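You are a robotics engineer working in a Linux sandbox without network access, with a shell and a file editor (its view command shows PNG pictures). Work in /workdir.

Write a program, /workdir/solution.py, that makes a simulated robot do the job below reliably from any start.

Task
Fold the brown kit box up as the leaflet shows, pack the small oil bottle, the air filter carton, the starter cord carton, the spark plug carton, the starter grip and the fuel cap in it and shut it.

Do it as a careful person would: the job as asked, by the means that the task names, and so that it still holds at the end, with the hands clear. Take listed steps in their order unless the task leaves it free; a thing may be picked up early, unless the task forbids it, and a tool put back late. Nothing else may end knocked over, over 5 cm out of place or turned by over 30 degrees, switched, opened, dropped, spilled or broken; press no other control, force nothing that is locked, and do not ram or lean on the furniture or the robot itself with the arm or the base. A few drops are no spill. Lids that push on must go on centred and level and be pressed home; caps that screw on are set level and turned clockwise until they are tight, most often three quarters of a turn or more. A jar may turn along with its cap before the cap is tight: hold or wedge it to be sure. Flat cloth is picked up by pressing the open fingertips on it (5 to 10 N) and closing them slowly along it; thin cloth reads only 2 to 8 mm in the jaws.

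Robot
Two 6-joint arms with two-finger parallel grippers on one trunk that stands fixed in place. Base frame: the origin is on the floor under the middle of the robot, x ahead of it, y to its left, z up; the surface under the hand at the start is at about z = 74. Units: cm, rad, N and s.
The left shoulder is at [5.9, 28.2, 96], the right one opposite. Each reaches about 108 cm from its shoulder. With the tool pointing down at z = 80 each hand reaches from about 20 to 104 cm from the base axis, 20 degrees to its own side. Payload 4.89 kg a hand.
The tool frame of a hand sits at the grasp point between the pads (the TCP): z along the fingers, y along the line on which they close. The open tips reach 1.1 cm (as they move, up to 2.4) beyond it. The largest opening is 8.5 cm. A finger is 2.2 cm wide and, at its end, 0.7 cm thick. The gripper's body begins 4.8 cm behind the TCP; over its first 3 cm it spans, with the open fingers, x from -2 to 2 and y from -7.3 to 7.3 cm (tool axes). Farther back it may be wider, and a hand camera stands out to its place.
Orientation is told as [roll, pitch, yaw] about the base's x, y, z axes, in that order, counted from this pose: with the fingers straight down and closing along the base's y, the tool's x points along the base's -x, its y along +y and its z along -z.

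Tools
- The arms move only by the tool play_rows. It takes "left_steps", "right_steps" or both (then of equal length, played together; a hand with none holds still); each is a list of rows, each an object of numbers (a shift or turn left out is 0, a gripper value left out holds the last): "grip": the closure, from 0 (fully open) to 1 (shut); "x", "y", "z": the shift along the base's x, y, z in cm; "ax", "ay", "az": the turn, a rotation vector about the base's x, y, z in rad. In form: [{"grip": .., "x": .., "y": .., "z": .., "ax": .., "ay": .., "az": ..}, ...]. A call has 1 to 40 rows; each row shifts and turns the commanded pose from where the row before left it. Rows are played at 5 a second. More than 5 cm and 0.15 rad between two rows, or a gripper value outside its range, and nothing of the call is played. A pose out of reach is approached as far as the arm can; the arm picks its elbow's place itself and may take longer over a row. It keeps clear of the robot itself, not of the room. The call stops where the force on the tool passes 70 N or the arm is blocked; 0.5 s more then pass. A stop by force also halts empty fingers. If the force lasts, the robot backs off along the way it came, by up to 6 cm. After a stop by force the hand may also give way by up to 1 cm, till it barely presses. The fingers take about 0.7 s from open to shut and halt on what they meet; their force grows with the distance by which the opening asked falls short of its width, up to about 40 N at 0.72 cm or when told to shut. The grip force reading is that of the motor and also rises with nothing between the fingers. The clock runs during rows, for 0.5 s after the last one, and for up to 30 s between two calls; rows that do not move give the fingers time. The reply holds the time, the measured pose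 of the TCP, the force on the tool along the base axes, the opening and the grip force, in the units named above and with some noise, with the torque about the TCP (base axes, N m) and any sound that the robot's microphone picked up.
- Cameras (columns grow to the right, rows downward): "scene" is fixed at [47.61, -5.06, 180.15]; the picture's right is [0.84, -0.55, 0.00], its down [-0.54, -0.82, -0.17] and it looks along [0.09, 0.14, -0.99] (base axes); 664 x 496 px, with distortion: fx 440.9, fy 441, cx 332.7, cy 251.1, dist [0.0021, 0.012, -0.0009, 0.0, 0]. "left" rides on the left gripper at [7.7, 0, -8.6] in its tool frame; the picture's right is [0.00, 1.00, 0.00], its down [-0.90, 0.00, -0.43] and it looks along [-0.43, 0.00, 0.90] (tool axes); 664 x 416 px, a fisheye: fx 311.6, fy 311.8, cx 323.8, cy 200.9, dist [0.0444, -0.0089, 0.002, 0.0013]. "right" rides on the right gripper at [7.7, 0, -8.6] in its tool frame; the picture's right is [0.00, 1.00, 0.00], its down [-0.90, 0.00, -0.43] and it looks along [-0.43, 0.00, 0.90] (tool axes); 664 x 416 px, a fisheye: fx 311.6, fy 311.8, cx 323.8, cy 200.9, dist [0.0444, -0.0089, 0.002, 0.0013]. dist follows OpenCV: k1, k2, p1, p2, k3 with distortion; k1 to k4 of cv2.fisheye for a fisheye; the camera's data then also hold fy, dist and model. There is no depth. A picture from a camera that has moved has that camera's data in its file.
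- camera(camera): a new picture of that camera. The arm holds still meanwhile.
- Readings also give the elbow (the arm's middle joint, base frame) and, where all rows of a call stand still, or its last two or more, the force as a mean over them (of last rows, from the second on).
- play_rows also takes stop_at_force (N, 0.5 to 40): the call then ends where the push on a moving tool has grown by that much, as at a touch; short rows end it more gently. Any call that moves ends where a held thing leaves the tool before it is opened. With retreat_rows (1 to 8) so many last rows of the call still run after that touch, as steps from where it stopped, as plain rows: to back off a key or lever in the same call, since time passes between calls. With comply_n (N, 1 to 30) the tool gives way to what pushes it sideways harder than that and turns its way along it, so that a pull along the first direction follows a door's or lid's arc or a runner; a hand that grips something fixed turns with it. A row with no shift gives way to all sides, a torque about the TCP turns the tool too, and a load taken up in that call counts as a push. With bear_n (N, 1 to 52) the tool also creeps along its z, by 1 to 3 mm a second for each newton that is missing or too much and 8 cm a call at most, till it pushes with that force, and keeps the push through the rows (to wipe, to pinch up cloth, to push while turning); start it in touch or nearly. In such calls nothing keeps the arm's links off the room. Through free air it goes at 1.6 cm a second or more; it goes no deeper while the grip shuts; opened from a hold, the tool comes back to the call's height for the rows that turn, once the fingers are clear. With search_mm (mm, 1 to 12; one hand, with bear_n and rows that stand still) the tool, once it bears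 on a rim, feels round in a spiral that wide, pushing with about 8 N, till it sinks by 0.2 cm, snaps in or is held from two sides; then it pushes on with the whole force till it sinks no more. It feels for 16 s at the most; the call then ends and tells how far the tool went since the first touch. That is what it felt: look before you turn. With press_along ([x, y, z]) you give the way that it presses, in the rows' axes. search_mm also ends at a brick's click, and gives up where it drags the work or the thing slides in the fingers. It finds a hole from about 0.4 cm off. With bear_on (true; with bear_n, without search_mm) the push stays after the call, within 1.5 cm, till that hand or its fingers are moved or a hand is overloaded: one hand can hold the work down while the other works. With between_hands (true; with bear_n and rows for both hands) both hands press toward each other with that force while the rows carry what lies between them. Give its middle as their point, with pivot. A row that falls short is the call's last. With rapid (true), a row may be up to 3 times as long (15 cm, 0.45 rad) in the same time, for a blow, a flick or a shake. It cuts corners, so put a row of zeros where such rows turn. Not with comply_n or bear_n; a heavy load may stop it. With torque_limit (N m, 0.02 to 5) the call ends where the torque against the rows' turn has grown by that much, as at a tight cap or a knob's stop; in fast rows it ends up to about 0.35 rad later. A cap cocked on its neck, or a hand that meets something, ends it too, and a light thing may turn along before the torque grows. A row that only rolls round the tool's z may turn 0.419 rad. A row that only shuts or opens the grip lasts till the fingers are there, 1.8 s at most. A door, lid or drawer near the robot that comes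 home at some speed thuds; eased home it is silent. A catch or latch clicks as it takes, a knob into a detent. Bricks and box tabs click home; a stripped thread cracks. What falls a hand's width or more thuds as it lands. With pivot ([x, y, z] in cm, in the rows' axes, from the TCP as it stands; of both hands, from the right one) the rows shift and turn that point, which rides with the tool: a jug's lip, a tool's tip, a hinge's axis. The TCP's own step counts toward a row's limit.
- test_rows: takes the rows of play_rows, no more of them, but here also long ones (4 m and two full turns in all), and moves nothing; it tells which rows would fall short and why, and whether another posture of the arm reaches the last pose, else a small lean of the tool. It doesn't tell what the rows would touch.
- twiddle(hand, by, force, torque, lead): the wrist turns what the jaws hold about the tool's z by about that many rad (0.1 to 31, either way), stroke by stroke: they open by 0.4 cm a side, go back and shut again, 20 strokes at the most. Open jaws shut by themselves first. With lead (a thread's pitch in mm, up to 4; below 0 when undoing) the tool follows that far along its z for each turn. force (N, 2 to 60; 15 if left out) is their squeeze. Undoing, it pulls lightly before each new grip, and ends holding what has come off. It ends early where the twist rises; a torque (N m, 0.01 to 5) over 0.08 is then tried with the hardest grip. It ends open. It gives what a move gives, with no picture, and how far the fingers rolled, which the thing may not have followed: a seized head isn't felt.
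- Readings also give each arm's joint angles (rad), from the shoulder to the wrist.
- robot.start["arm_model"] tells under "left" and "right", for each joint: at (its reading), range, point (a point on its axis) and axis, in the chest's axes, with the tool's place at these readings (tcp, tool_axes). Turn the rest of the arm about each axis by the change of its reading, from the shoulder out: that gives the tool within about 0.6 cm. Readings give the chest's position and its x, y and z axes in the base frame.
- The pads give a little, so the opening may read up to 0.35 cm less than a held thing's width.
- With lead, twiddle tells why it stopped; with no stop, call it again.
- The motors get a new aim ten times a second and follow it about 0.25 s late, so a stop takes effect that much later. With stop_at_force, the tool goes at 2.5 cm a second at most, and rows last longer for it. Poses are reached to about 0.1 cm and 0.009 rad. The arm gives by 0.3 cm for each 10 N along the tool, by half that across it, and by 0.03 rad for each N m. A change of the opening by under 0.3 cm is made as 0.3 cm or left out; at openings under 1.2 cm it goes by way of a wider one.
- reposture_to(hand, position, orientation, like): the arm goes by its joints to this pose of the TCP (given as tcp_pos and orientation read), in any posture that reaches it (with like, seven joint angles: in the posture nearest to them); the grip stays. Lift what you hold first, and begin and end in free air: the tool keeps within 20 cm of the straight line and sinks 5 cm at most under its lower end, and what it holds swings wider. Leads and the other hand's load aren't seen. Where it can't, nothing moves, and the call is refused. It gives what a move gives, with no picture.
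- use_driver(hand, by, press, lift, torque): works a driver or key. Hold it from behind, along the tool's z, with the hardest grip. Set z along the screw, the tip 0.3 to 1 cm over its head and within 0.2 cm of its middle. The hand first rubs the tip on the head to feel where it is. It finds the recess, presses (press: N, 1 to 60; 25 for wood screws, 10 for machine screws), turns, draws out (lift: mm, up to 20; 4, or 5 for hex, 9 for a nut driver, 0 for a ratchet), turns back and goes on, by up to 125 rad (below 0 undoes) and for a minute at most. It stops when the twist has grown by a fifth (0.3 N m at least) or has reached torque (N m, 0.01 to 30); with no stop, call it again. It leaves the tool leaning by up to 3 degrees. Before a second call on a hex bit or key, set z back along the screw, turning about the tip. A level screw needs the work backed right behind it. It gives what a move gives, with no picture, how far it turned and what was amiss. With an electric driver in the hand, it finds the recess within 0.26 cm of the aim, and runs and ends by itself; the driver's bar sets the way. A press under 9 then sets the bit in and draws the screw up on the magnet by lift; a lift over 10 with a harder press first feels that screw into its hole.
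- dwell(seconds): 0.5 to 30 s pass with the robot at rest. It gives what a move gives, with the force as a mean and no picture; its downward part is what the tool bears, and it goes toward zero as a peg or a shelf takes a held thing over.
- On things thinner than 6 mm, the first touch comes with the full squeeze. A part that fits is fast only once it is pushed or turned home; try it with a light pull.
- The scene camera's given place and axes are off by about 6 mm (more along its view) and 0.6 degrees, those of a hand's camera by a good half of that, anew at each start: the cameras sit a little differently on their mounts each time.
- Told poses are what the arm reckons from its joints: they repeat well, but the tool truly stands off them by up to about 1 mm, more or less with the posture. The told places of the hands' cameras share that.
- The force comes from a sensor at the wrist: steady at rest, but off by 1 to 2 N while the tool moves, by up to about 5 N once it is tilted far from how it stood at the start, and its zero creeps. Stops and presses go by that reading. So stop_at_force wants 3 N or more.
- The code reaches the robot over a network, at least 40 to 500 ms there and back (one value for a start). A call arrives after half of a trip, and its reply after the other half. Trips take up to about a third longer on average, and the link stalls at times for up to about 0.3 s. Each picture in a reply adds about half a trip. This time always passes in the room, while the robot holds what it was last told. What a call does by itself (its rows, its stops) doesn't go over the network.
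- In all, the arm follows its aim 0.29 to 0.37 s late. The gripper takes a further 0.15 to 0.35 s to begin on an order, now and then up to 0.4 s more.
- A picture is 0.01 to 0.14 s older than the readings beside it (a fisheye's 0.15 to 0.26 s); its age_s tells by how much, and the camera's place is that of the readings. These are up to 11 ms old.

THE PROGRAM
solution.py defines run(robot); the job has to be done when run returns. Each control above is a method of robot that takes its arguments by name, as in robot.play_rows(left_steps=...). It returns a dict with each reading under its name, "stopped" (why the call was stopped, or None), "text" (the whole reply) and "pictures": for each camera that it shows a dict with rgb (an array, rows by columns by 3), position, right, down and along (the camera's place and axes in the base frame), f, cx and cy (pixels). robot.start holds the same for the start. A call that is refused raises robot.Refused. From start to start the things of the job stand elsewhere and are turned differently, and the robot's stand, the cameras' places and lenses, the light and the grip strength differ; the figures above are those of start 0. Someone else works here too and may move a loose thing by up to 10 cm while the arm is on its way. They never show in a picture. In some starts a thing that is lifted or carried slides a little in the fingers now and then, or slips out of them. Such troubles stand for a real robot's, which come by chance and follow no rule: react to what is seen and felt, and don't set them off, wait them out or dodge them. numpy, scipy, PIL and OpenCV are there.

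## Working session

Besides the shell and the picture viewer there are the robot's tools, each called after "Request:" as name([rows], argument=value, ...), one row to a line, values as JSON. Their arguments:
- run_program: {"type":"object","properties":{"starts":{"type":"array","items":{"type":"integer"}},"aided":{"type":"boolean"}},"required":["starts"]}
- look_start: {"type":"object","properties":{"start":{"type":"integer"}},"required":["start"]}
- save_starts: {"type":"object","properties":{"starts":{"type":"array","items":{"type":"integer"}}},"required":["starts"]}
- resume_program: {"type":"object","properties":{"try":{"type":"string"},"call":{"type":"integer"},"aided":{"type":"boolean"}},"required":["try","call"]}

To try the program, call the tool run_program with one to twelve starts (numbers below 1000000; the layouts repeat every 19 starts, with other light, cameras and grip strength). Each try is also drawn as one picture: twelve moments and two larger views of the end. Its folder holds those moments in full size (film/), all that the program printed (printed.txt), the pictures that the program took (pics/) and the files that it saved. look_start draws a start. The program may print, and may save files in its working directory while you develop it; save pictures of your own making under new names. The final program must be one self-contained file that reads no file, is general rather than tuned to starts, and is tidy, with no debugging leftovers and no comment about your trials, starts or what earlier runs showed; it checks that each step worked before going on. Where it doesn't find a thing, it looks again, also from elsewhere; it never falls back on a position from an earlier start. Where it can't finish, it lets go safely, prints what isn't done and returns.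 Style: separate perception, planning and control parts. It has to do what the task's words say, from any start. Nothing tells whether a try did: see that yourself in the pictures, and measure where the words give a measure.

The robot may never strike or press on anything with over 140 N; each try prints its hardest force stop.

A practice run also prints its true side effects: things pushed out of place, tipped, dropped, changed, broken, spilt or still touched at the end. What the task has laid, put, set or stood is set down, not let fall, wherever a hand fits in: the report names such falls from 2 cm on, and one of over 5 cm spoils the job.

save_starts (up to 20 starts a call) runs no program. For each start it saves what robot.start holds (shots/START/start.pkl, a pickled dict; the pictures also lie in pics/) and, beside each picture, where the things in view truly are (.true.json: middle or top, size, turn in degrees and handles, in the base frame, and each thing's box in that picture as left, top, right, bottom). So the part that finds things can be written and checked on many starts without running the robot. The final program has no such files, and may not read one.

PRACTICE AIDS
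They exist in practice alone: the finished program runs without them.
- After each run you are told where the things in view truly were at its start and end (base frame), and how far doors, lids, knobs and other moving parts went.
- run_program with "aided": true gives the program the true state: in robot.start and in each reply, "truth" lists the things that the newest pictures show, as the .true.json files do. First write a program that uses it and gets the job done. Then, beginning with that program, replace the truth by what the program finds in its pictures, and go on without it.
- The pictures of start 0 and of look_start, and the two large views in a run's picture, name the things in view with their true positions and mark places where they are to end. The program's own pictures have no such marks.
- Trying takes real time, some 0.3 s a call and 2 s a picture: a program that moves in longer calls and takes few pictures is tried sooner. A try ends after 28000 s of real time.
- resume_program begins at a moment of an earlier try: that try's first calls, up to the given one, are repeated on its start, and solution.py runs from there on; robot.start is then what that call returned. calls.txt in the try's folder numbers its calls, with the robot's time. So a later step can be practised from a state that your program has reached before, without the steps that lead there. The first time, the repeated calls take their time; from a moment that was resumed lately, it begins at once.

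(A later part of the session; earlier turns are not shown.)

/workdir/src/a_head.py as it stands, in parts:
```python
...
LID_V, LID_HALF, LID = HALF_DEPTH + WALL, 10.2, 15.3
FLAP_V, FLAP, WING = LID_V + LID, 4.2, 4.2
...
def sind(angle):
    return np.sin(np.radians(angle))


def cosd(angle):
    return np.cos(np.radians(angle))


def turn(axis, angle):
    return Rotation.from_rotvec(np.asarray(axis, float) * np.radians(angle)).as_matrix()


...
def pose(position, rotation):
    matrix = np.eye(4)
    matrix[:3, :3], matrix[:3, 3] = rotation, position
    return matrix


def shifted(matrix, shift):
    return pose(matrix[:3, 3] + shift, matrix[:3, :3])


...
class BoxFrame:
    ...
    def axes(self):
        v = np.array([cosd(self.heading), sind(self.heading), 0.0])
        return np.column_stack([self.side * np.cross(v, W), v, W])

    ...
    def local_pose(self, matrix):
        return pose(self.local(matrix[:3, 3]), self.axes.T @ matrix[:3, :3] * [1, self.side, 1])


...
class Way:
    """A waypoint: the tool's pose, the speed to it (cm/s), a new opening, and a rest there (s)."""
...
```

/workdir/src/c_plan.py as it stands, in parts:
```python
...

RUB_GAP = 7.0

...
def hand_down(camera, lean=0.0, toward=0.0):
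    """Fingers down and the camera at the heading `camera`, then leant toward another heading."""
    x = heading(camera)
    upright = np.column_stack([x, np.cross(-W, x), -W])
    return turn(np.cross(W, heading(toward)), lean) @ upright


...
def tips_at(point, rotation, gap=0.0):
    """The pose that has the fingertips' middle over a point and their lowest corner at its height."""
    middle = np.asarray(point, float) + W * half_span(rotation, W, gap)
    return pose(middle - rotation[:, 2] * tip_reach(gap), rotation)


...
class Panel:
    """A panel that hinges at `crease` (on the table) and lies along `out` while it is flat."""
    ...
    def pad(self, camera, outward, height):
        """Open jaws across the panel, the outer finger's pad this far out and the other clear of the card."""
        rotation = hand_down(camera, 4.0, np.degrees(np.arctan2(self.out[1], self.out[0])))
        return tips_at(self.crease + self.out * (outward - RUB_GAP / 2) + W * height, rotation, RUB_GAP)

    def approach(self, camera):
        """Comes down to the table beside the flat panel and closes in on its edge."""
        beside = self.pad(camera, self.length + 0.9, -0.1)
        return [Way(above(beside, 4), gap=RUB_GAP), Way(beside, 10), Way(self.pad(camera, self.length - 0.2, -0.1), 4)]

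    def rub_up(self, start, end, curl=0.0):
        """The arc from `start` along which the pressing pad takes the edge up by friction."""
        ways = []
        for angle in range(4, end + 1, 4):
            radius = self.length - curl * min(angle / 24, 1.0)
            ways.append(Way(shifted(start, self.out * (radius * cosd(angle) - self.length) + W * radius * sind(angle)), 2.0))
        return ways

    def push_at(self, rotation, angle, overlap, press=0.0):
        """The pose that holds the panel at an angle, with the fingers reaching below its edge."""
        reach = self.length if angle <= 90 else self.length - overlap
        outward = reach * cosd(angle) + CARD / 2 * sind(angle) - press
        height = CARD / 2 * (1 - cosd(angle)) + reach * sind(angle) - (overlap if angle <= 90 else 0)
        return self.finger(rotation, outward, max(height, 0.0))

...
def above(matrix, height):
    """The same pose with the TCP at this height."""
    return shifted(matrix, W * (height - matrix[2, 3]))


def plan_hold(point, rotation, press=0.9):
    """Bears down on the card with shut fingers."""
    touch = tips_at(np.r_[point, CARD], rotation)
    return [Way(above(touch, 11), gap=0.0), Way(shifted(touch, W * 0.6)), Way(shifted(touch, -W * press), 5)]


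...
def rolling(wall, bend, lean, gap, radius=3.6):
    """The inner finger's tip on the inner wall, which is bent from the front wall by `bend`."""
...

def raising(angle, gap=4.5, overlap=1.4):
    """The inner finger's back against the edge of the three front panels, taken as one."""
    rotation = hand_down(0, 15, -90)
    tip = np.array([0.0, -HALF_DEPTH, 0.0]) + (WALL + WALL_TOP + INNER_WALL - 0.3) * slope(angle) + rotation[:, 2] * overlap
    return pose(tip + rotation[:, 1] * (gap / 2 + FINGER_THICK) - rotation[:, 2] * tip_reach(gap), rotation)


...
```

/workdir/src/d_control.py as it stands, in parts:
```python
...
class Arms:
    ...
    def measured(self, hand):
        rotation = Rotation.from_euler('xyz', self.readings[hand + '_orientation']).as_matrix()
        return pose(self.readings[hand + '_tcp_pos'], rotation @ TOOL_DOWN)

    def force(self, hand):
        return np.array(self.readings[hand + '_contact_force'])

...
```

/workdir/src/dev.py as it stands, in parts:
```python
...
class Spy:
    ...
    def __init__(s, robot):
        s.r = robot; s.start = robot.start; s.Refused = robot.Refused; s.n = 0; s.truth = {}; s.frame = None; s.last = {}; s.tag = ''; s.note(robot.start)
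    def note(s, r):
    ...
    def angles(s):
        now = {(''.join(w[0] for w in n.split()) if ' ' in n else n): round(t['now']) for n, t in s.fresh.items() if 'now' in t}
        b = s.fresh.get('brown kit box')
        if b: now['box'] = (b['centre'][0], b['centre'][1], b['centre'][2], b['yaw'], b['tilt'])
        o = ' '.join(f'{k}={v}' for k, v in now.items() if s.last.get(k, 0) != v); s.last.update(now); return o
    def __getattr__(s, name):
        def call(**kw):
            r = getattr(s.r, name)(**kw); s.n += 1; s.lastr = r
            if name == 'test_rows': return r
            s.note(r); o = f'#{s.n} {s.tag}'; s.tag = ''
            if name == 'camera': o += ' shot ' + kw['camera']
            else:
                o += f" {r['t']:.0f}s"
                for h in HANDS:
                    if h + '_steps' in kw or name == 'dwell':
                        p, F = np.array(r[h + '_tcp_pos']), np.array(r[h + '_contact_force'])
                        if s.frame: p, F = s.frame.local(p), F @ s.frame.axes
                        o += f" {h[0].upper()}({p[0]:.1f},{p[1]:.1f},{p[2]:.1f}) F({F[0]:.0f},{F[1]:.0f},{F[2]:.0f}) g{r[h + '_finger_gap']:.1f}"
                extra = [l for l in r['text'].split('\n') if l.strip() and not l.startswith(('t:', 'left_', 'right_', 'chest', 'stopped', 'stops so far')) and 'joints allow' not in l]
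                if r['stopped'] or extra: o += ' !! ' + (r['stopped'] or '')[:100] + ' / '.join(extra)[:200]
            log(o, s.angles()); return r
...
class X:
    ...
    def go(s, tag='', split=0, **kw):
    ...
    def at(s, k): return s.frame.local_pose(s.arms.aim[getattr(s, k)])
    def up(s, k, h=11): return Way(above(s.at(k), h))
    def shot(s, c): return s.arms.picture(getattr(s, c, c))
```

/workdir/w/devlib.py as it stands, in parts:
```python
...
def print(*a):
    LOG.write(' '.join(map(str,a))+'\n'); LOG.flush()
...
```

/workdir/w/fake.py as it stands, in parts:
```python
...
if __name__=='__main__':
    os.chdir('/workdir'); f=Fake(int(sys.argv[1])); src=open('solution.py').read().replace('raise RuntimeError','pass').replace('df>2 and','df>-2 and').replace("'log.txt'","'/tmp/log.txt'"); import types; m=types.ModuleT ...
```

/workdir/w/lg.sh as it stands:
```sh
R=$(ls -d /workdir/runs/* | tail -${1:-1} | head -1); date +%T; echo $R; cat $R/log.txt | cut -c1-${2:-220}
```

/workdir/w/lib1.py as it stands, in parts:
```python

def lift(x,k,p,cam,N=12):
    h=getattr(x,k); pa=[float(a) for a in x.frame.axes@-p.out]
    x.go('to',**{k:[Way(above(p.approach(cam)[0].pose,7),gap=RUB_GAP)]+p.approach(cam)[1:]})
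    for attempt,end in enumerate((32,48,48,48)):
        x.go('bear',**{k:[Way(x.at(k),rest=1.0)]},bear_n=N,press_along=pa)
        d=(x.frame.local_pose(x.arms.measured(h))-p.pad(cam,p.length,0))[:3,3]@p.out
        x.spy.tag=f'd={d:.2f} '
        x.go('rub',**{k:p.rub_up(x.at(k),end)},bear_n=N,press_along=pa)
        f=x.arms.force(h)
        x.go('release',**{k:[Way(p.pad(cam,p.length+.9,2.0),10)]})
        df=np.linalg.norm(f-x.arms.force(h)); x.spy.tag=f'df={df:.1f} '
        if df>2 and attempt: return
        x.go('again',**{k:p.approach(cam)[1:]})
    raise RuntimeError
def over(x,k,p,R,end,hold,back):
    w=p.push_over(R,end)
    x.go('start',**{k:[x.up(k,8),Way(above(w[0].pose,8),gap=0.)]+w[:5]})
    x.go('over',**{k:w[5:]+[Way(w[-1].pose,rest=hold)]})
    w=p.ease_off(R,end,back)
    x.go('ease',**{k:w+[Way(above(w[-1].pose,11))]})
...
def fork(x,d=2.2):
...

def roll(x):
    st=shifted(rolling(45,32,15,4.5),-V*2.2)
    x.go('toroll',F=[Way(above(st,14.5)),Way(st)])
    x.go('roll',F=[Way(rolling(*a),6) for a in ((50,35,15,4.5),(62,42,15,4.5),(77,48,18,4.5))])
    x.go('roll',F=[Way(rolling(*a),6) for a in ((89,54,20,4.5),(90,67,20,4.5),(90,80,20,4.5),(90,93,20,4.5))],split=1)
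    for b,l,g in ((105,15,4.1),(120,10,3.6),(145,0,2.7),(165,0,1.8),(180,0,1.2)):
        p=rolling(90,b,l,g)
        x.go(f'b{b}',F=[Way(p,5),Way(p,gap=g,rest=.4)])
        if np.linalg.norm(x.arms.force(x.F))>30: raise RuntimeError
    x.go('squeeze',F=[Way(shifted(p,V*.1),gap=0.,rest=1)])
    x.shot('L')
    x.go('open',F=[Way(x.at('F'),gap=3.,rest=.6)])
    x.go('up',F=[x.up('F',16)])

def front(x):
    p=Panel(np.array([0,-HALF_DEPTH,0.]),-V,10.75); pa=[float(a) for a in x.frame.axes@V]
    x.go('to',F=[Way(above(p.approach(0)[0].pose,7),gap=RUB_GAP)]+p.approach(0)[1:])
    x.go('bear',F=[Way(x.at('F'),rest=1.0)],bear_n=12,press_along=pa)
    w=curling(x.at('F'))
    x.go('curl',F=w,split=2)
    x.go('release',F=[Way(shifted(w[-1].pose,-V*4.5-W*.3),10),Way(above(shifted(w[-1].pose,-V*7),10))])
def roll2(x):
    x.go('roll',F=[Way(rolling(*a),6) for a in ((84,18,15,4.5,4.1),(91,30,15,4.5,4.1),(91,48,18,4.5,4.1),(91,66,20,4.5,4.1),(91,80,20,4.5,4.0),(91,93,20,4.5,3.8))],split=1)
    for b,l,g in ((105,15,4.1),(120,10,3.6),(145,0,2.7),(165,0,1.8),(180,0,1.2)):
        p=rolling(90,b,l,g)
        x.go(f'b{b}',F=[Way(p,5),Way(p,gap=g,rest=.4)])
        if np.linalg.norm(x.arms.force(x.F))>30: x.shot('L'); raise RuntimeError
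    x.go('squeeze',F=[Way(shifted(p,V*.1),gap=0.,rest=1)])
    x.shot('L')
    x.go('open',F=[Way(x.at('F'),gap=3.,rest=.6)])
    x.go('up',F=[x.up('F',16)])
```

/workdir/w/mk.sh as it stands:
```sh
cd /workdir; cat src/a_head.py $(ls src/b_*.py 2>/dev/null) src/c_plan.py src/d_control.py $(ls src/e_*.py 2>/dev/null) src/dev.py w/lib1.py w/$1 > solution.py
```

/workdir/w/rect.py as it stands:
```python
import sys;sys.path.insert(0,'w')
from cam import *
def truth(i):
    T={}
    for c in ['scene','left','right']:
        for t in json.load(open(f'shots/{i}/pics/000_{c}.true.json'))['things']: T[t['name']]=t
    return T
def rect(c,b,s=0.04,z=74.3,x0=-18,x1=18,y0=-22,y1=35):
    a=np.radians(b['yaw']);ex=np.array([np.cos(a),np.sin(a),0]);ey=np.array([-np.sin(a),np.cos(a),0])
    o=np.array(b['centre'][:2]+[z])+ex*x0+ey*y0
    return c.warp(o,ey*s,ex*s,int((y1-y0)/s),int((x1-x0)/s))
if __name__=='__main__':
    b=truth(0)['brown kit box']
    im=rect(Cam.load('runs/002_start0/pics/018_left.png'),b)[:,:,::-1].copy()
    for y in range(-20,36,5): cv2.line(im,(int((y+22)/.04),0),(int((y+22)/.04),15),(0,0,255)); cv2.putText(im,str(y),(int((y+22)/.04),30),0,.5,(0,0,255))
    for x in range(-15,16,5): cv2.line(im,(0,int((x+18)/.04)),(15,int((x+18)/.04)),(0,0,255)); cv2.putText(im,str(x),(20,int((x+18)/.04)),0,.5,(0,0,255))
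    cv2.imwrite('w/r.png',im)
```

```bash
cd /workdir && sh w/lg.sh 1 170
```

```text
08:02:07
/workdir/runs/030_start4
/workdir/runs/030_start4
#1 to 110s L(-0.0,-15.4,1.8) F(-0,-2,1) g7.0 lbe=87 rbe=89 lfe=86 rfe=88 box=(64.6, 8.5, 74.1, -180.0, 0)
#2 bear 112s L(-0.0,-15.3,1.8) F(-1,-11,-0) g7.2 
#3 curl0 114s L(-0.0,-15.0,3.6) F(-1,-10,0) g7.2 iw=5 wt=5 fw=5
#4 curl2 116s L(-0.0,-14.2,5.7) F(-1,-9,1) g7.2 iw=11 wt=12 fw=11 box=(64.6, 8.4, 74.1, -180.0, 0)
#5 curl4 119s L(0.0,-12.2,8.0) F(-0,-1,-0) g7.0 wt=5 fw=0 iw=-2
#6 curl6 120s L(0.0,-9.8,8.4) F(0,-1,0) g7.0 
#7 curl8 122s L(-0.0,-8.4,7.1) F(0,-1,1) g7.0 
#8 release 124s L(0.0,-15.3,10.0) F(-0,0,-0) g7.0 ls=86 rs=85
#9 tofork 126s L(-0.0,-20.2,7.9) F(1,-0,0) g3.0 
#10 in 128s L(-0.0,-16.4,3.6) F(1,-1,0) g1.5 
#11 shut 131s L(-0.0,-16.3,3.6) F(1,-1,0) g0.0 
#12 raise 134s L(-0.0,-7.9,9.8) F(-1,-1,0) g0.0 box=(64.6, 8.5, 74.1, -180.0, 0)
#13 rest 137s L(-0.0,-7.9,9.8) F(-0,-1,-0) g0.0 
#14 down 139s L(-0.0,-12.1,8.7) F(0,0,0) g0.0 
#15 out 141s L(0.0,-13.0,13.7) F(0,0,-0) g4.5 
#16 toroll 142s L(0.0,-18.4,8.6) F(0,-0,0) g4.5 
#17 roll 145s L(0.0,-10.8,9.3) F(0,-0,0) g4.5 
#18 roll0 146s L(0.0,-9.0,8.6) F(0,-1,0) g4.5 
#19 roll1 147s L(-0.0,-8.4,7.9) F(0,-1,0) g4.5 
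#20 roll2 148s L(0.0,-7.5,7.3) F(1,-0,1) g4.5 
#21 roll3 149s L(-0.0,-7.5,6.6) F(1,-0,0) g4.5 
#22 b105 151s L(-0.0,-7.2,6.3) F(0,-1,0) g4.1 
#23 b120 153s L(-0.1,-7.0,5.9) F(0,-0,0) g3.6 
#24 b145 156s L(0.0,-7.0,5.3) F(0,-0,1) g2.7 
#25 b165 158s L(0.0,-7.5,4.9) F(-0,0,1) g1.8 box=(64.6, 8.5, 74.1, -179.0, 0)
#26 b180 160s L(-0.0,-7.9,4.8) F(0,-0,0) g1.2 
#27 squeeze 162s L(-0.1,-7.9,4.8) F(-0,-0,-0) g0.0 
#28  shot right 
#29 open 165s L(-0.0,-7.8,4.8) F(-0,-0,-0) g3.0 
#30 up 167s L(-0.1,-7.8,15.9) F(0,-0,-0) g3.0 
#31  shot left 
#32  shot scene 
```

```bash
cd /workdir && python - <<'E'
s=open('src/c_plan.py').read()
a=s.index('    def rub_up'); b=s.index('    def push_at')
s=s[:a]+'''    def rub_up(self, start, end):
        """The arc from `start` along which the pad, pressed toward the crease, takes the edge up by friction."""
        radius = self.length - RUB_PRESS
        return [Way(shifted(start, radius * (self.out * (cosd(angle) - 1) + W * sind(angle))), 2.0 if angle < 45 else 3.5)
                for angle in range(8, end + 1, 8)]

'''+s[b:]
s=s.replace("RUB_GAP = 7.0","RUB_GAP, RUB_PRESS = 7.0, 0.55")
a=s.index('\n\ndef raising'); s=s[:a]
open('src/c_plan.py','w').write(s)
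s=open('/workdir/w/lib1.py').read()
a=s.index('def front(x)'); b=s.index('def roll2')
s=s[:a]+'''def front(x):
    p=Panel(np.array([0,-13.26,0.]),-V,5.65); pa=[float(a) for a in x.frame.axes@V]
    x.go('to',F=[Way(above(p.approach(0)[0].pose,7),gap=RUB_GAP)]+p.approach(0)[1:])
    x.go('bear',F=[Way(x.at('F'),rest=1.2)],bear_n=15,press_along=pa)
    w=p.rub_up(x.at('F'),88)
    x.go('curl',F=w,split=2)
    if abs(x.arms.force(x.F)[1])<2: raise RuntimeError
    x.go('release',F=[Way(a.pose,10) for a in w[-2:4:-2]]+[Way(shifted(w[4].pose,-V*2+W*1),10),Way(above(shifted(w[4].pose,-V*2),10))])
'''+s[b:]
open('/workdir/w/lib1.py','w').write(s)
E
cat > w/g3.py <<'E'

def run(robot):
    x=X(robot); x.arms.adrift.discard(x.L); x.go('press',L=[Way(shifted(x.at('L'),-W*.45),3)]); front(x); fork(x); roll(x); x.shot('F'); x.shot('scene')
E
sh w/mk.sh g3.py; python w/fake.py 4 | tail -3
```

```text
calls 34 time 54.20000000000001
```

Request:
resume_program(try="runs/027_start4", call=43, aided=true)

```text
start 4: the program ran to its end; ended at 169 s after 34 calls; force stops 0; side effects: kit box is still touched; picture: runs/031_start4/film.png
truly, at the start (base frame, cm): brown kit box middle [64.4, 8.4, 74.1], turned -179.0 degrees; small oil bottle middle [76.1, -42.4, 75.0], turned 160.0 degrees; brown kit box inside top [64.4, 8.2, 74.3], turned -179.0 degrees; air filter carton middle [81.6, 31.7, 75.0], turned 82.0 degrees; starter cord carton middle [56.7, 35.0, 75.0], turned 38.0 degrees; spark plug carton middle [48.7, 31.8, 75.1], turned 99.0 degrees; starter grip middle [81.1, -28.2, 74.9], turned -42.0 degrees; fuel cap middle [56.1, -30.8, 75.0], turned -113.0 degrees; brown kit box lid flap middle [64.7, -22.3, 74.1], turned to 0.0 degrees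 (shut 90.0, open 0.0); brown kit box right lid wing middle [52.4, -13.0, 74.1], turned to 0.0 degrees (shut 90.0, open 0.0); brown kit box lid middle [64.6, -12.5, 74.1], turned to 0.0 degrees (shut 90.0, open 0.0); brown kit box right front ear middle [51.1, 19.0, 74.1], turned to -0.0 degrees (shut 90.0, open 0.0); brown kit box inner wall middle [64.2, 24.9, 74.1], turned to -0.0 degrees (shut 90.0, open 0.0); brown kit box wall top middle [64.2, 22.0, 74.1], turned to -0.0 degrees (shut 90.0, open 0.0); brown kit box front wall middle [64.3, 19.1, 74.1], turned to -0.0 degrees (shut 90.0, open 0.0); brown kit box back wall middle [64.5, -2.3, 74.1], turned to -0.0 degrees (shut 90.0, open 0.0)
truly, at the end (base frame, cm): brown kit box middle [64.7, 8.5, 74.1], turned -180.0 degrees; small oil bottle middle [76.1, -42.4, 75.0], turned 160.0 degrees; brown kit box inside top [64.7, 8.3, 74.3], turned -180.0 degrees; air filter carton middle [81.6, 31.7, 75.0], turned 82.0 degrees; starter cord carton middle [56.7, 35.0, 75.0], turned 38.0 degrees; spark plug carton middle [48.7, 31.8, 75.1], turned 99.0 degrees; starter grip middle [81.1, -28.2, 74.9], turned -42.0 degrees; fuel cap middle [56.1, -30.8, 75.0], turned -113.0 degrees; brown kit box back wall middle [64.8, -2.2, 74.2], turned to 0.3 degrees (shut 90.0, open 0.0); brown kit box right back ear middle [56.8, 0.6, 76.8], turned to 89.2 degrees (shut 90.0, open 0.0); brown kit box left back ear middle [72.7, 0.6, 76.9], turned to 87.1 degrees (shut 90.0, open 0.0); brown kit box inner wall middle [64.6, 17.5, 80.3], turned to 36.2 degrees (shut 90.0, open 0.0); brown kit box right side middle [53.9, 8.4, 76.7], turned to 87.3 degrees (shut 90.0, open 0.0); brown kit box left side middle [75.5, 8.6, 76.7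], turned to 85.8 degrees (shut 90.0, open 0.0); brown kit box wall top middle [64.6, 19.7, 78.5], turned to 56.5 degrees (shut 90.0, open 0.0); brown kit box front wall middle [64.6, 18.2, 76.2], turned to 52.0 degrees (shut 90.0, open 0.0)
truly, parts that move: brown kit box lid flap turns from 90 (shut) to 0 (open) degrees: 0 at the start, 0 to 0 on the way, 0 at the end; brown kit box right lid wing turns from 90 (shut) to 0 (open) degrees: 0 at the start, 0 to 0 on the way, 0 at the end; brown kit box lid turns from 90 (shut) to 0 (open) degrees: 0 at the start, 0 to 0 on the way, 0 at the end; brown kit box right front ear turns from 90 (shut) to 0 (open) degrees: -0 at the start, -0 to 97.3 on the way, 89.5 at the end; brown kit box inner wall turns from 90 (shut) to 0 (open) degrees: -0 at the start, -2.7 to 64.8 on the way, 36.2 at the end; brown kit box wall top turns from 90 (shut) to 0 (open) degrees: -0 at the start, -0 to 98.3 on the way, 56.5 at the end; brown kit box front wall turns from 90 (shut) to 0 (open) degrees: -0 at the start, -0.1 to 90.8 on the way, 52 at the end; brown kit box back wall turns from 90 (shut) to 0 (open) degrees: -0 at the start, -0 to 0.3 on the way, 0.3 at the end
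```

```bash
cd /workdir && sh w/lg.sh 1 170
```

```text
08:05:58
/workdir/runs/031_start4
/workdir/runs/031_start4
#1 press 109s R(0.0,3.5,2.9) F(8,2,32) g0.0 lbe=87 rbe=89 ls=86 rs=85 rfe=88 lfe=86 box=(64.6, 8.5, 74.1, -180.0, 0)
#2 to 111s L(0.0,-15.4,1.8) F(0,-2,0) g7.0 
#3 bear 113s L(-0.0,-15.2,1.8) F(0,-14,1) g7.2 
#4 curl0 115s L(-0.0,-15.0,3.3) F(0,-13,1) g7.2 iw=6 wt=6 fw=2 box=(64.6, 8.4, 74.1, -180.0, 0)
#5 curl2 117s L(-0.0,-14.4,4.6) F(-1,-14,3) g7.2 iw=13 wt=14 fw=3
#6 curl4 118s L(-0.0,-13.4,5.8) F(-0,-10,4) g7.2 iw=15 wt=33 fw=0
#7 curl6 120s L(-0.0,-12.1,6.7) F(0,-8,7) g7.2 wt=49
#8 curl8 122s L(-0.0,-10.7,7.2) F(-0,-5,6) g7.1 wt=67
#9 curl10 123s L(-0.0,-9.9,7.2) F(-1,-4,6) g7.1 wt=75
#10 release 125s L(0.1,-15.6,10.0) F(0,-0,-0) g7.0 iw=4 wt=36
#11 tofork 128s L(-0.1,-20.1,7.8) F(0,-0,1) g3.0 
#12 in 130s L(-0.1,-16.3,3.5) F(1,-1,0) g1.5 
#13 shut 132s L(-0.0,-16.3,3.5) F(0,3,0) g0.3 iw=7 wt=41
#14 raise 136s L(-0.1,-7.9,9.7) F(-0,-4,-4) g0.3 iw=-3 wt=15 fw=85 lfe=89 rfe=89 box=(64.6, 8.5, 74.1, -180.0, 0)
#15 rest 139s L(-0.1,-7.9,9.7) F(0,-4,-3) g0.3 wt=14 box=(64.7, 8.5, 74.1, -180.0, 0)
#16 down 141s L(-0.1,-12.0,8.7) F(-0,2,-3) g0.3 iw=1 wt=26 fw=53 lfe=86 rfe=88
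#17 out 143s L(-0.1,-13.0,13.6) F(0,-0,-0) g4.5 iw=2 wt=27 ls=85 fw=45
#18 toroll 144s L(-0.1,-18.4,8.5) F(0,-0,-0) g4.5 
#19 roll 147s L(-0.0,-10.9,9.2) F(-0,-2,0) g4.5 iw=5 wt=42 fw=77 lfe=88
#20 roll0 148s L(-0.1,-9.0,8.5) F(-1,-2,1) g4.5 wt=49 iw=6 fw=88 lfe=90 rfe=90
#21 roll1 149s L(-0.1,-8.4,7.9) F(1,-1,4) g4.5 wt=58 iw=8 fw=90 lfe=94 rfe=94
#22 roll2 150s L(-0.1,-7.5,7.4) F(0,-2,4) g4.6 wt=66 iw=11 fw=91 lfe=96 rfe=96
#23 roll3 151s L(-0.1,-7.4,6.7) F(0,-1,6) g4.6 wt=76 iw=14 lfe=97 rfe=97
#24 b105 153s L(-0.1,-7.2,6.5) F(1,-1,7) g4.2 wt=84
#25 b120 155s L(-0.1,-7.0,6.1) F(4,-0,7) g3.7 wt=98 iw=15 lfe=93 rfe=93
#26 b145 157s L(-0.1,-6.9,5.6) F(0,1,7) g2.8 iw=37 fw=90 lfe=92 rfe=92
#27 b165 159s L(-0.2,-7.3,5.1) F(-1,2,5) g1.9 iw=59 lfe=90 rfe=90
#28 b180 162s L(-0.1,-7.4,5.1) F(-0,11,7) g1.8 wt=96 iw=64 fw=89
#29 squeeze 164s L(-0.1,-7.5,5.1) F(1,8,6) g1.8 wt=95 iw=65
#30  shot right 
#31 open 168s L(-0.1,-7.4,5.1) F(1,2,3) g3.0 wt=92 iw=54 fw=88
#32 up 169s L(-0.0,-7.8,15.9) F(-0,-0,-1) g3.0 iw=36 rs=87 ls=86 wt=56 fw=52
#33  shot left 
#34  shot scene 
```

```bash
cd /workdir && ls runs/031_start4/pics runs/031_start4/film; python - <<'E'
import cv2,glob
f=sorted(glob.glob('runs/031_start4/pics/*right.png'))[-1]; print(f)
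im=cv2.imread(f); cv2.imwrite('w/m1.png',cv2.resize(im,None,fx=2,fy=2,interpolation=cv2.INTER_CUBIC))
E
```

```text
runs/031_start4/film:
00_108s.png
01_113s.png
02_120s.png
03_120s.png
04_128s.png
05_136s.png
06_144s.png
07_153s.png
08_162s.png
09_162s.png
10_169s.png
11_169s.png

runs/031_start4/pics:
060_left.json
060_left.png
097_right.json
097_right.png
100_left.json
100_left.png
101_scene.json
101_scene.png
runs/031_start4/pics/097_right.png
```

View /workdir/w/m1.png

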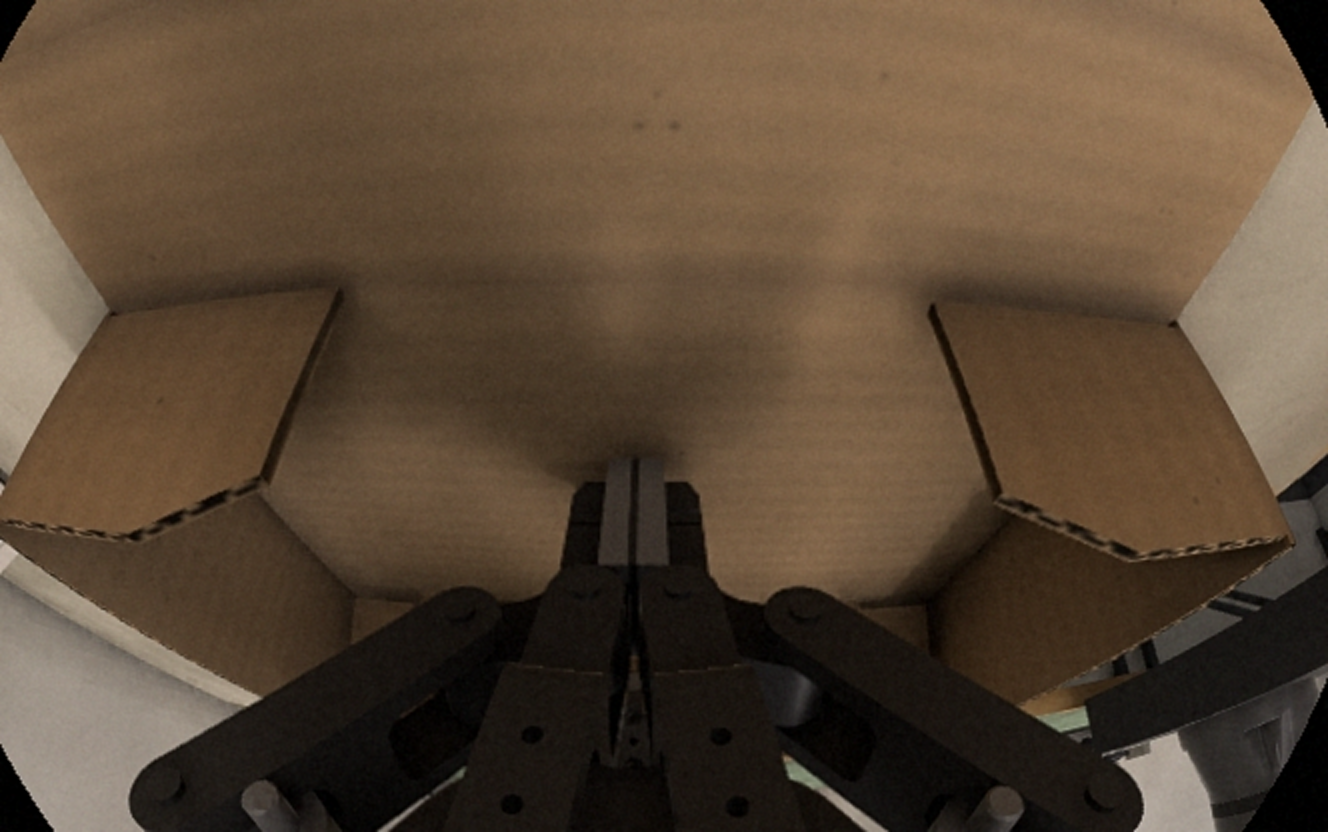

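```bash
cd /workdir && python - <<'E'
s=open('/workdir/w/lib1.py').read()
a=s.index('def roll(x)'); b=s.index('def front')
s=s[:a]+'''def roll(x):
    st=shifted(rolling(45,32,15,4.5,4.1),-V*2.2)
    x.go('toroll',F=[Way(above(st,14.5)),Way(st)])
    x.go('roll',F=[Way(rolling(*a),6) for a in ((50,35,15,4.5,4.1),(62,42,15,4.5,4.1),(77,48,18,4.5,4.1),(89,54,20,4.5,4.1),(90,67,20,4.5,4.1),(90,80,20,4.5,4.1),(90,93,20,4.5,4.1),(90,108,15,4.5,4.2),(90,124,8,4.5,4.4))])
    for b,l,g,r in ((145,0,3.4,4.9),(158,0,2.6,5.1),(166,0,2.0,5.1),(173,0,1.5,5.1),(180,0,.9,5.1)):
        p=rolling(90,b,l,g,r)
        x.go(f'b{b}',F=[Way(p,3,gap=g,rest=.4)])
        if np.linalg.norm(x.arms.force(x.F))>30: raise RuntimeError
    x.go('squeeze',F=[Way(p,gap=0.,rest=1)])
    x.go('open',F=[Way(x.at('F'),gap=3.,rest=.6)])
    x.go('up',F=[x.up('F',16)])

'''+s[b:s.index('def roll2')]
s=s.replace("x.go('curl',F=w,split=2)","x.go('curl',F=w)")
open('/workdir/w/lib1.py','w').write(s)
E
cat > w/g3.py <<'E'

def run(robot):
    x=X(robot); x.arms.adrift.discard(x.L); roll(x); x.shot('F'); x.shot('scene')
E
sh w/mk.sh g3.py; python w/fake.py 4 | tail -3; grep -n "" runs/031_start4/calls.txt | sed -n 58,62p
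```

```text
calls 12 time 18.4
58:58 138.9 s play_rows
59:59 140.6 s play_rows
60:60 142.6 s play_rows
61:61 144.2 s play_rows
62:62 146.7 s play_rows
```

Request:
resume_program(try="runs/031_start4", call=60, aided=true)

```text
start 4: the program ran to its end; ended at 166 s after 13 calls; force stops 0; side effects: kit box is still touched; picture: runs/032_start4/film.png
truly, at the start (base frame, cm): brown kit box middle [64.4, 8.4, 74.1], turned -179.0 degrees; small oil bottle middle [76.1, -42.4, 75.0], turned 160.0 degrees; brown kit box inside top [64.4, 8.2, 74.3], turned -179.0 degrees; air filter carton middle [81.6, 31.7, 75.0], turned 82.0 degrees; starter cord carton middle [56.7, 35.0, 75.0], turned 38.0 degrees; spark plug carton middle [48.7, 31.8, 75.1], turned 99.0 degrees; starter grip middle [81.1, -28.2, 74.9], turned -42.0 degrees; fuel cap middle [56.1, -30.8, 75.0], turned -113.0 degrees; brown kit box lid flap middle [64.7, -22.3, 74.1], turned to 0.0 degrees (shut 90.0, open 0.0); brown kit box right lid wing middle [52.4, -13.0, 74.1], turned to 0.0 degrees (shut 90.0, open 0.0); brown kit box lid middle [64.6, -12.5, 74.1], turned to 0.0 degrees (shut 90.0, open 0.0); brown kit box right front ear middle [51.1, 19.0, 74.1], turned to -0.0 degrees (shut 90.0, open 0.0); brown kit box inner wall middle [64.2, 24.9, 74.1], turned to -0.0 degrees (shut 90.0, open 0.0); brown kit box wall top middle [64.2, 22.0, 74.1], turned to -0.0 degrees (shut 90.0, open 0.0); brown kit box front wall middle [64.3, 19.1, 74.1], turned to -0.0 degrees (shut 90.0, open 0.0); brown kit box back wall middle [64.5, -2.3, 74.1], turned to -0.0 degrees (shut 90.0, open 0.0)
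truly, at the end (base frame, cm): brown kit box middle [64.7, 8.5, 74.1], turned -180.0 degrees; small oil bottle middle [76.1, -42.4, 75.0], turned 160.0 degrees; brown kit box inside top [64.7, 8.3, 74.3], turned -180.0 degrees; air filter carton middle [81.6, 31.7, 75.0], turned 82.0 degrees; starter cord carton middle [56.7, 35.0, 75.0], turned 38.0 degrees; spark plug carton middle [48.7, 31.8, 75.1], turned 99.0 degrees; starter grip middle [81.1, -28.2, 74.9], turned -42.0 degrees; fuel cap middle [56.1, -30.8, 75.0], turned -113.0 degrees; brown kit box back wall middle [64.7, -2.2, 74.1], turned to 0.0 degrees (shut 90.0, open 0.0); brown kit box right back ear middle [56.8, 0.6, 76.8], turned to 89.2 degrees (shut 90.0, open 0.0); brown kit box left back ear middle [72.7, 0.6, 76.9], turned to 87.1 degrees (shut 90.0, open 0.0); brown kit box inner wall middle [64.7, 17.2, 79.6], turned to 53.4 degrees (shut 90.0, open 0.0); brown kit box right side middle [53.9, 8.4, 76.7], turned to 87.3 degrees (shut 90.0, open 0.0); brown kit box left side middle [75.5, 8.5, 76.7], turned to 85.8 degrees (shut 90.0, open 0.0); brown kit box wall top middle [64.6, 19.7, 78.5], turned to 56.4 degrees (shut 90.0, open 0.0); brown kit box front wall middle [64.7, 18.2, 76.2], turned to 51.6 degrees (shut 90.0, open 0.0)
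truly, parts that move: brown kit box lid flap turns from 90 (shut) to 0 (open) degrees: 0 at the start, 0 to 0 on the way, 0 at the end; brown kit box right lid wing turns from 90 (shut) to 0 (open) degrees: 0 at the start, 0 to 0 on the way, 0 at the end; brown kit box lid turns from 90 (shut) to 0 (open) degrees: 0 at the start, 0 to 0 on the way, 0 at the end; brown kit box right front ear turns from 90 (shut) to 0 (open) degrees: -0 at the start, -0 to 93.2 on the way, 89.6 at the end; brown kit box inner wall turns from 90 (shut) to 0 (open) degrees: -0 at the start, -2.7 to 99 on the way, 53.4 at the end; brown kit box wall top turns from 90 (shut) to 0 (open) degrees: -0 at the start, -0 to 98.3 on the way, 56.4 at the end; brown kit box front wall turns from 90 (shut) to 0 (open) degrees: -0 at the start, -0.1 to 90.6 on the way, 51.6 at the end; brown kit box back wall turns from 90 (shut) to 0 (open) degrees: -0 at the start, -0 to 0.2 on the way, 0 at the end
```

```bash
cd /workdir && sh w/lg.sh 1 220
```

```text
08:10:47
/workdir/runs/032_start4
/workdir/runs/032_start4
#1 toroll 144s L(-0.0,-18.5,9.1) F(0,-0,0) g4.5 iw=2 wt=27 rbe=89 lbe=87 fw=45 ls=85 rs=85 box=(64.7, 8.5, 74.1, -180.0, 0)
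#2 roll 148s L(0.0,-6.7,5.4) F(1,0,7) g4.6 wt=98 iw=20 fw=91 lfe=93 rfe=93
#3 b145 150s L(-0.1,-6.5,4.4) F(0,-2,3) g3.5 !! stopped in row 4 (left hand): the held thing left the tool; the commanded pose is now the measured o iw=41 fw=90 lfe=92 rfe=92
#4  151s L(-0.1,-6.5,4.4) F(-0,1,5) g3.5 
#5 b158 153s L(-0.1,-6.9,3.9) F(-0,-1,8) g2.6 iw=56 lfe=91 rfe=91
#6 b166 155s L(-0.1,-7.1,3.8) F(-1,2,9) g2.4 iw=62 fw=89 wt=97 lfe=90 rfe=90
#7 b173 157s L(-0.1,-7.3,3.8) F(1,5,10) g2.2 iw=71 wt=91
#8 b180 159s L(-0.1,-7.4,3.8) F(-0,7,12) g2.0 iw=78 wt=86
#9 squeeze 161s L(-0.1,-7.5,3.8) F(0,5,11) g1.9 iw=84 wt=82 box=(64.7, 8.6, 74.1, -180.0, 0)
#10 open 164s L(-0.1,-7.5,3.9) F(-0,-0,0) g3.0 iw=99 wt=73 box=(64.7, 8.5, 74.1, -180.0, 0)
#11 up 165s L(-0.0,-7.7,15.9) F(0,0,-0) g3.0 iw=53 rs=87 ls=86 wt=56 fw=52
#12  shot left 
#13  shot scene 
```

```bash
cd /workdir && python - <<'E'
s=open('/workdir/src/dev.py').read()
s=s.replace("if s.last.get(k, 0) != v)","if s.last.get(k, 0) != v or k in s.always)").replace("s.tag = ''; s.note","s.tag = ''; s.always = (); s.note")
s=s.replace("""g{r[h + '_finger_gap']:.1f}\"""","""g{r[h + '_finger_gap']:.1f}/{r.get(h + '_gripper_force', 0):.0f}\"""")
open('/workdir/src/dev.py','w').write(s)
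s=open('/workdir/w/lib1.py').read()
a=s.index('    for b,l,g,r in ((145'); b=s.index('def front')
s=s[:a]+'''    x.spy.always=('fw','wt','iw')
    x.go('b145',F=[Way(rolling(90,143,0,3.8,5.2),4,gap=3.8),Way(rolling(90,156,0,2.9,5.2),3,gap=2.9,rest=.4)])
    p=rolling(90,156,0,1.6,5.2); p[1,3]=-7.5
    x.go('sq',F=[Way(p,2,gap=0.,rest=.8)])
    for i in range(2): x.go('hold',F=[Way(p,rest=.4)])
    p=shifted(p,[0,-.2,.3])
    x.go('lift',F=[Way(p,1)])
    for i in range(2): x.go('hold',F=[Way(p,rest=.4)])
    o=np.array([0,-8.3,1.2]); R=turn(U,5)
    x.go('lean',F=[Way(pose(o+R@(p[:3,3]-o),R@p[:3,:3]),1,rest=.4)])
    x.go('back',F=[Way(p,1,rest=.4)])
    x.go('open',F=[Way(x.at('F'),gap=3.,rest=.6)])
    x.go('wait',F=[Way(x.at('F'),rest=1)])
    x.go('up',F=[x.up('F',16)])

'''+s[b:]
open('/workdir/w/lib1.py','w').write(s)
E
sh w/mk.sh g3.py; python w/fake.py 4 | tail -3
```

```text
calls 16 time 25.000000000000004
```

Request:
resume_program(try="runs/031_start4", call=60, aided=true)

```text
start 4: the program ran to its end; ended at 170 s after 17 calls; force stops 0; side effects: kit box is still touched; picture: runs/033_start4/film.png
truly, at the start (base frame, cm): brown kit box middle [64.4, 8.4, 74.1], turned -179.0 degrees; small oil bottle middle [76.1, -42.4, 75.0], turned 160.0 degrees; brown kit box inside top [64.4, 8.2, 74.3], turned -179.0 degrees; air filter carton middle [81.6, 31.7, 75.0], turned 82.0 degrees; starter cord carton middle [56.7, 35.0, 75.0], turned 38.0 degrees; spark plug carton middle [48.7, 31.8, 75.1], turned 99.0 degrees; starter grip middle [81.1, -28.2, 74.9], turned -42.0 degrees; fuel cap middle [56.1, -30.8, 75.0], turned -113.0 degrees; brown kit box lid flap middle [64.7, -22.3, 74.1], turned to 0.0 degrees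 (shut 90.0, open 0.0); brown kit box right lid wing middle [52.4, -13.0, 74.1], turned to 0.0 degrees (shut 90.0, open 0.0); brown kit box lid middle [64.6, -12.5, 74.1], turned to 0.0 degrees (shut 90.0, open 0.0); brown kit box right front ear middle [51.1, 19.0, 74.1], turned to -0.0 degrees (shut 90.0, open 0.0); brown kit box inner wall middle [64.2, 24.9, 74.1], turned to -0.0 degrees (shut 90.0, open 0.0); brown kit box wall top middle [64.2, 22.0, 74.1], turned to -0.0 degrees (shut 90.0, open 0.0); brown kit box front wall middle [64.3, 19.1, 74.1], turned to -0.0 degrees (shut 90.0, open 0.0); brown kit box back wall middle [64.5, -2.3, 74.1], turned to -0.0 degrees (shut 90.0, open 0.0)
truly, at the end (base frame, cm): brown kit box middle [64.7, 8.4, 74.1], turned -180.0 degrees; small oil bottle middle [76.1, -42.4, 75.0], turned 160.0 degrees; brown kit box inside top [64.7, 8.2, 74.3], turned -180.0 degrees; air filter carton middle [81.6, 31.7, 75.0], turned 82.0 degrees; starter cord carton middle [56.7, 35.0, 75.0], turned 38.0 degrees; spark plug carton middle [48.7, 31.8, 75.1], turned 99.0 degrees; starter grip middle [81.1, -28.2, 74.9], turned -42.0 degrees; fuel cap middle [56.1, -30.8, 75.0], turned -113.0 degrees; brown kit box back wall middle [64.7, -2.3, 74.1], turned to 0.0 degrees (shut 90.0, open 0.0); brown kit box right back ear middle [56.8, 0.5, 76.8], turned to 89.1 degrees (shut 90.0, open 0.0); brown kit box left back ear middle [72.6, 0.4, 76.8], turned to 87.0 degrees (shut 90.0, open 0.0); brown kit box wall top middle [64.6, 16.2, 79.3], turned to 75.0 degrees (shut 90.0, open 0.0); brown kit box inner wall middle [64.7, 15.9, 76.9], turned to 103.9 degrees (shut 90.0, open 0.0); brown kit box left side middle [75.4, 8.4, 76.7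], turned to 88.5 degrees (shut 90.0, open 0.0); brown kit box right side middle [54.0, 8.3, 76.7], turned to 88.5 degrees (shut 90.0, open 0.0); brown kit box front wall middle [64.6, 16.6, 76.7], turned to 89.6 degrees (shut 90.0, open 0.0)
truly, parts that move: brown kit box lid flap turns from 90 (shut) to 0 (open) degrees: 0 at the start, 0 to 0 on the way, 0 at the end; brown kit box right lid wing turns from 90 (shut) to 0 (open) degrees: 0 at the start, 0 to 0 on the way, 0 at the end; brown kit box lid turns from 90 (shut) to 0 (open) degrees: 0 at the start, 0 to 0 on the way, 0 at the end; brown kit box right front ear turns from 90 (shut) to 0 (open) degrees: -0 at the start, -0 to 93.2 on the way, 89.6 at the end; brown kit box inner wall turns from 90 (shut) to 0 (open) degrees: -0 at the start, -0 to 110.8 on the way, 103.9 at the end; brown kit box wall top turns from 90 (shut) to 0 (open) degrees: -0 at the start, -0 to 98.3 on the way, 75 at the end; brown kit box front wall turns from 90 (shut) to 0 (open) degrees: -0 at the start, -0 to 90.6 on the way, 89.6 at the end; brown kit box back wall turns from 90 (shut) to 0 (open) degrees: -0 at the start, -1.3 to 0.4 on the way, 0 at the end
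```

```bash
cd /workdir && sh w/lg.sh 1 220
```

```text
08:13:22
/workdir/runs/033_start4
/workdir/runs/033_start4
#1 toroll 144s L(-0.0,-18.5,9.1) F(0,-0,0) g4.5/0 iw=2 wt=27 rbe=89 lbe=87 fw=45 ls=85 rs=85 box=(64.7, 8.5, 74.1, -180.0, 0)
#2 roll 148s L(-0.0,-6.8,5.4) F(1,0,7) g4.6/2 wt=98 iw=20 fw=91 lfe=93 rfe=93
#3 b145 150s L(-0.1,-6.8,3.9) F(0,-1,3) g2.9/3 !! stopped in row 6 (left hand): the held thing left the tool; the commanded pose is now the measured o iw=52 wt=98 fw=90 lfe=92 rfe=92
#4  151s L(-0.0,-6.8,3.8) F(-1,2,5) g2.9/2 iw=54 fw=90 wt=98 lfe=91 rfe=91
#5 sq 153s L(-0.0,-7.5,3.8) F(-0,0,3) g1.9/36 iw=83 fw=89 wt=83 lfe=90 rfe=90 box=(64.7, 8.6, 74.1, -180.0, 0)
#6 hold 155s L(-0.1,-7.6,3.8) F(-1,-3,4) g1.6/36 iw=96 fw=89 wt=74 box=(64.7, 8.5, 74.1, -180.0, 0)
#7 hold 156s L(-0.0,-7.6,3.8) F(-1,-3,2) g0.9/36 iw=109 fw=90 wt=71 box=(64.7, 8.3, 74.2, -180.0, 0)
#8 lift 158s L(-0.0,-7.7,3.8) F(-1,2,-2) g0.9/36 iw=109 fw=90 wt=71 box=(64.7, 8.4, 74.2, -180.0, 0)
#9 hold 159s L(-0.1,-7.7,3.8) F(-2,0,-1) g0.9/35 iw=109 fw=90 wt=71
#10 hold 160s L(-0.1,-7.7,3.8) F(-1,0,-2) g0.9/36 iw=109 fw=90 wt=71
#11 lean 162s L(-0.0,-7.9,3.8) F(-3,3,-7) g1.0/35 iw=111 fw=90 wt=69 bw=-1 box=(64.7, 8.5, 74.4, -180.0, 2)
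#12 back 164s L(-0.1,-7.7,3.9) F(0,0,-2) g0.9/36 iw=109 fw=90 wt=71 bw=0 box=(64.7, 8.4, 74.2, -180.0, 0)
#13 open 166s L(-0.0,-7.7,3.9) F(-0,-0,-1) g3.0/0 iw=105 fw=90 wt=74 box=(64.7, 8.4, 74.1, -180.0, 0)
#14 wait 168s L(-0.0,-7.7,3.9) F(-0,-0,-0) g3.0/0 iw=104 fw=90 wt=75
#15 up 170s L(-0.0,-7.7,16.0) F(0,-0,-1) g3.0/0 wt=75 iw=104 ls=88 rs=88 fw=90
#16  shot left wt=75 iw=104 fw=90
#17  shot scene wt=75 iw=104 fw=90
```

```bash
cd /workdir && python - <<'E'
s=open('/workdir/w/lib1.py').read()
a=s.index('def lift'); b=s.index('def over')
s=s[:a]+'''def lift(x,k,p,cam,N=15,end=56):
    h=getattr(x,k); pa=[float(a) for a in x.frame.axes@-p.out]
    x.go('to',**{k:[Way(above(p.approach(cam)[0].pose,7),gap=RUB_GAP)]+p.approach(cam)[1:]})
    for attempt in range(3):
        x.go('bear',**{k:[Way(x.at(k),rest=1.2)]},bear_n=N,press_along=pa)
        d=(x.frame.local_pose(x.arms.measured(h))-p.pad(cam,p.length,0))[:3,3]@p.out
        x.spy.tag=f'd={d:.2f} '
        w=p.rub_up(x.at(k),end)
        x.go('rub',**{k:w})
        f=x.arms.force(h)
        back=w[2].pose
        x.go('release',**{k:[Way(shifted(w[4].pose,p.out*.3+W*.3),10),Way(shifted(back,p.out*1.8+W*.6),10)]})
        df=np.linalg.norm(f-x.arms.force(h)); x.spy.tag=f'df={df:.1f} '
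        if df>2: return
        x.go('again',**{k:p.approach(cam)[1:]})
    raise RuntimeError
'''+s[b:]
s+='''
def seat(x):
    t=tips_at([0,-7.8,5.5],hand_down(0))
    x.go('toseat',F=[Way(above(t,11),gap=0.),Way(shifted(t,W*.3),8),Way(shifted(t,-W*.3),3)])
    x.go('seat',F=[Way(x.at('F'),rest=1.6)],bear_n=20)
    x.go('seat',F=[Way(x.at('F'),rest=1.6)],bear_n=35)
    x.go('seat',F=[Way(x.at('F'),rest=1.6)],bear_n=45)
    x.go('off',F=[x.up('F',12)])
def wing_panel(su,v): return Panel(np.array([su*LID_HALF,v,0.]),su*U,WING)
def wings(x,ends=(178,172)):
    Rw=hand_down(90,18,90)
    x.go('Loff',L=[x.up('L',12),Way(above(wing_panel(1,27).approach(90)[0].pose,12),gap=RUB_GAP)])
    x.go('hold',F=plan_hold([0,20.5],hand_down(0,40,-90),1.6))
    for su,e in zip((1,-1),ends):
        if su<0: x.go('cross',L=[Way(tips_at([0,28.5,8],Rw)),Way(above(wing_panel(su,24.5).approach(90)[0].pose,10))])
        lift(x,'L',wing_panel(su,23.5),90)
        over(x,'L',wing_panel(su,24),Rw,e,4,80)
def flap(x,end=112):
    p=Panel(np.array([0,FLAP_V,0.]),V,FLAP)
    x.go('away',L=[Way(tips_at([-4,31,10],hand_down(45))),Way(tips_at([0,33,10],hand_down(0)),gap=RUB_GAP)])
    x.go('hold',F=[x.up('F',6)]+plan_hold([0,17],hand_down(0,40,-90),1.7)[1:])
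    lift(x,'L',p,0,18)
    over(x,'L',p,hand_down(0,8,90),end,1,50)
'''
open('/workdir/w/lib1.py','w').write(s)
E
cat > w/g3.py <<'E'

def run(robot):
    x=X(robot); x.arms.adrift.discard(x.L); seat(x); wings(x); flap(x); x.shot('L'); x.shot('scene')
E
sh w/mk.sh g3.py; sed -i "s/.replace('df>2 and','df>-2 and')/.replace('df>2','df>-2')/" w/fake.py; python w/fake.py 4; tail -3 runs/033_start4/calls.txt
```

```text
call 8: clear (np.float64(4.7), 6, (30, 25)) reach 0.0 j7 1.35 low 1.8
call 9: clear (np.float64(4.7), 0, (30, 25)) reach 0.0 j7 1.32 low 1.8
call 10: clear (np.float64(4.4), 11, (26, 38)) reach 0.0 j7 1.33 low 1.8
call 11: clear (np.float64(5.0), 0, (26, 38)) reach 0.0 j7 1.32 low 1.8
call 16: clear (np.float64(4.8), 5, (26, 29)) reach 0.0 j7 1.40 low 1.8
call 17: clear (np.float64(4.8), 0, (26, 29)) reach 0.0 j7 1.40 low 1.8
call 18: clear (np.float64(4.4), 11, (26, 34)) reach 0.0 j7 1.40 low 1.8
call 19: clear (np.float64(4.9), 0, (26, 34)) reach 0.0 j7 1.41 low 1.8
call 27: clear (np.float64(5.5), 11, (35, 31)) reach 0.0 j7 0.11 low 1.7
calls 33 time 85.80000000000001
75 169.5 s play_rows
76 169.7 s camera
77 169.9 s camera
```

```bash
cd /workdir && sed -i 's/plan_hold(\[0,20.5\]/plan_hold([0,19.9]/' w/lib1.py && sh w/mk.sh g3.py; python w/fake.py 4 | cut -c1-60
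```

```text
call 8: clear (np.float64(5.3), 6, (26, 26)) reach 0.0 j7 1.
call 9: clear (np.float64(5.3), 0, (26, 26)) reach 0.0 j7 1.
call 10: clear (np.float64(4.9), 11, (26, 38)) reach 0.0 j7 
call 11: clear (np.float64(5.4), 0, (26, 38)) reach 0.0 j7 1
call 16: clear (np.float64(5.3), 5, (26, 29)) reach 0.0 j7 1
call 17: clear (np.float64(5.3), 0, (26, 29)) reach 0.0 j7 1
call 18: clear (np.float64(4.9), 11, (26, 34)) reach 0.0 j7 
call 19: clear (np.float64(5.4), 0, (26, 34)) reach 0.0 j7 1
call 27: clear (np.float64(5.5), 11, (35, 31)) reach 0.0 j7 
calls 33 time 85.40000000000002
```

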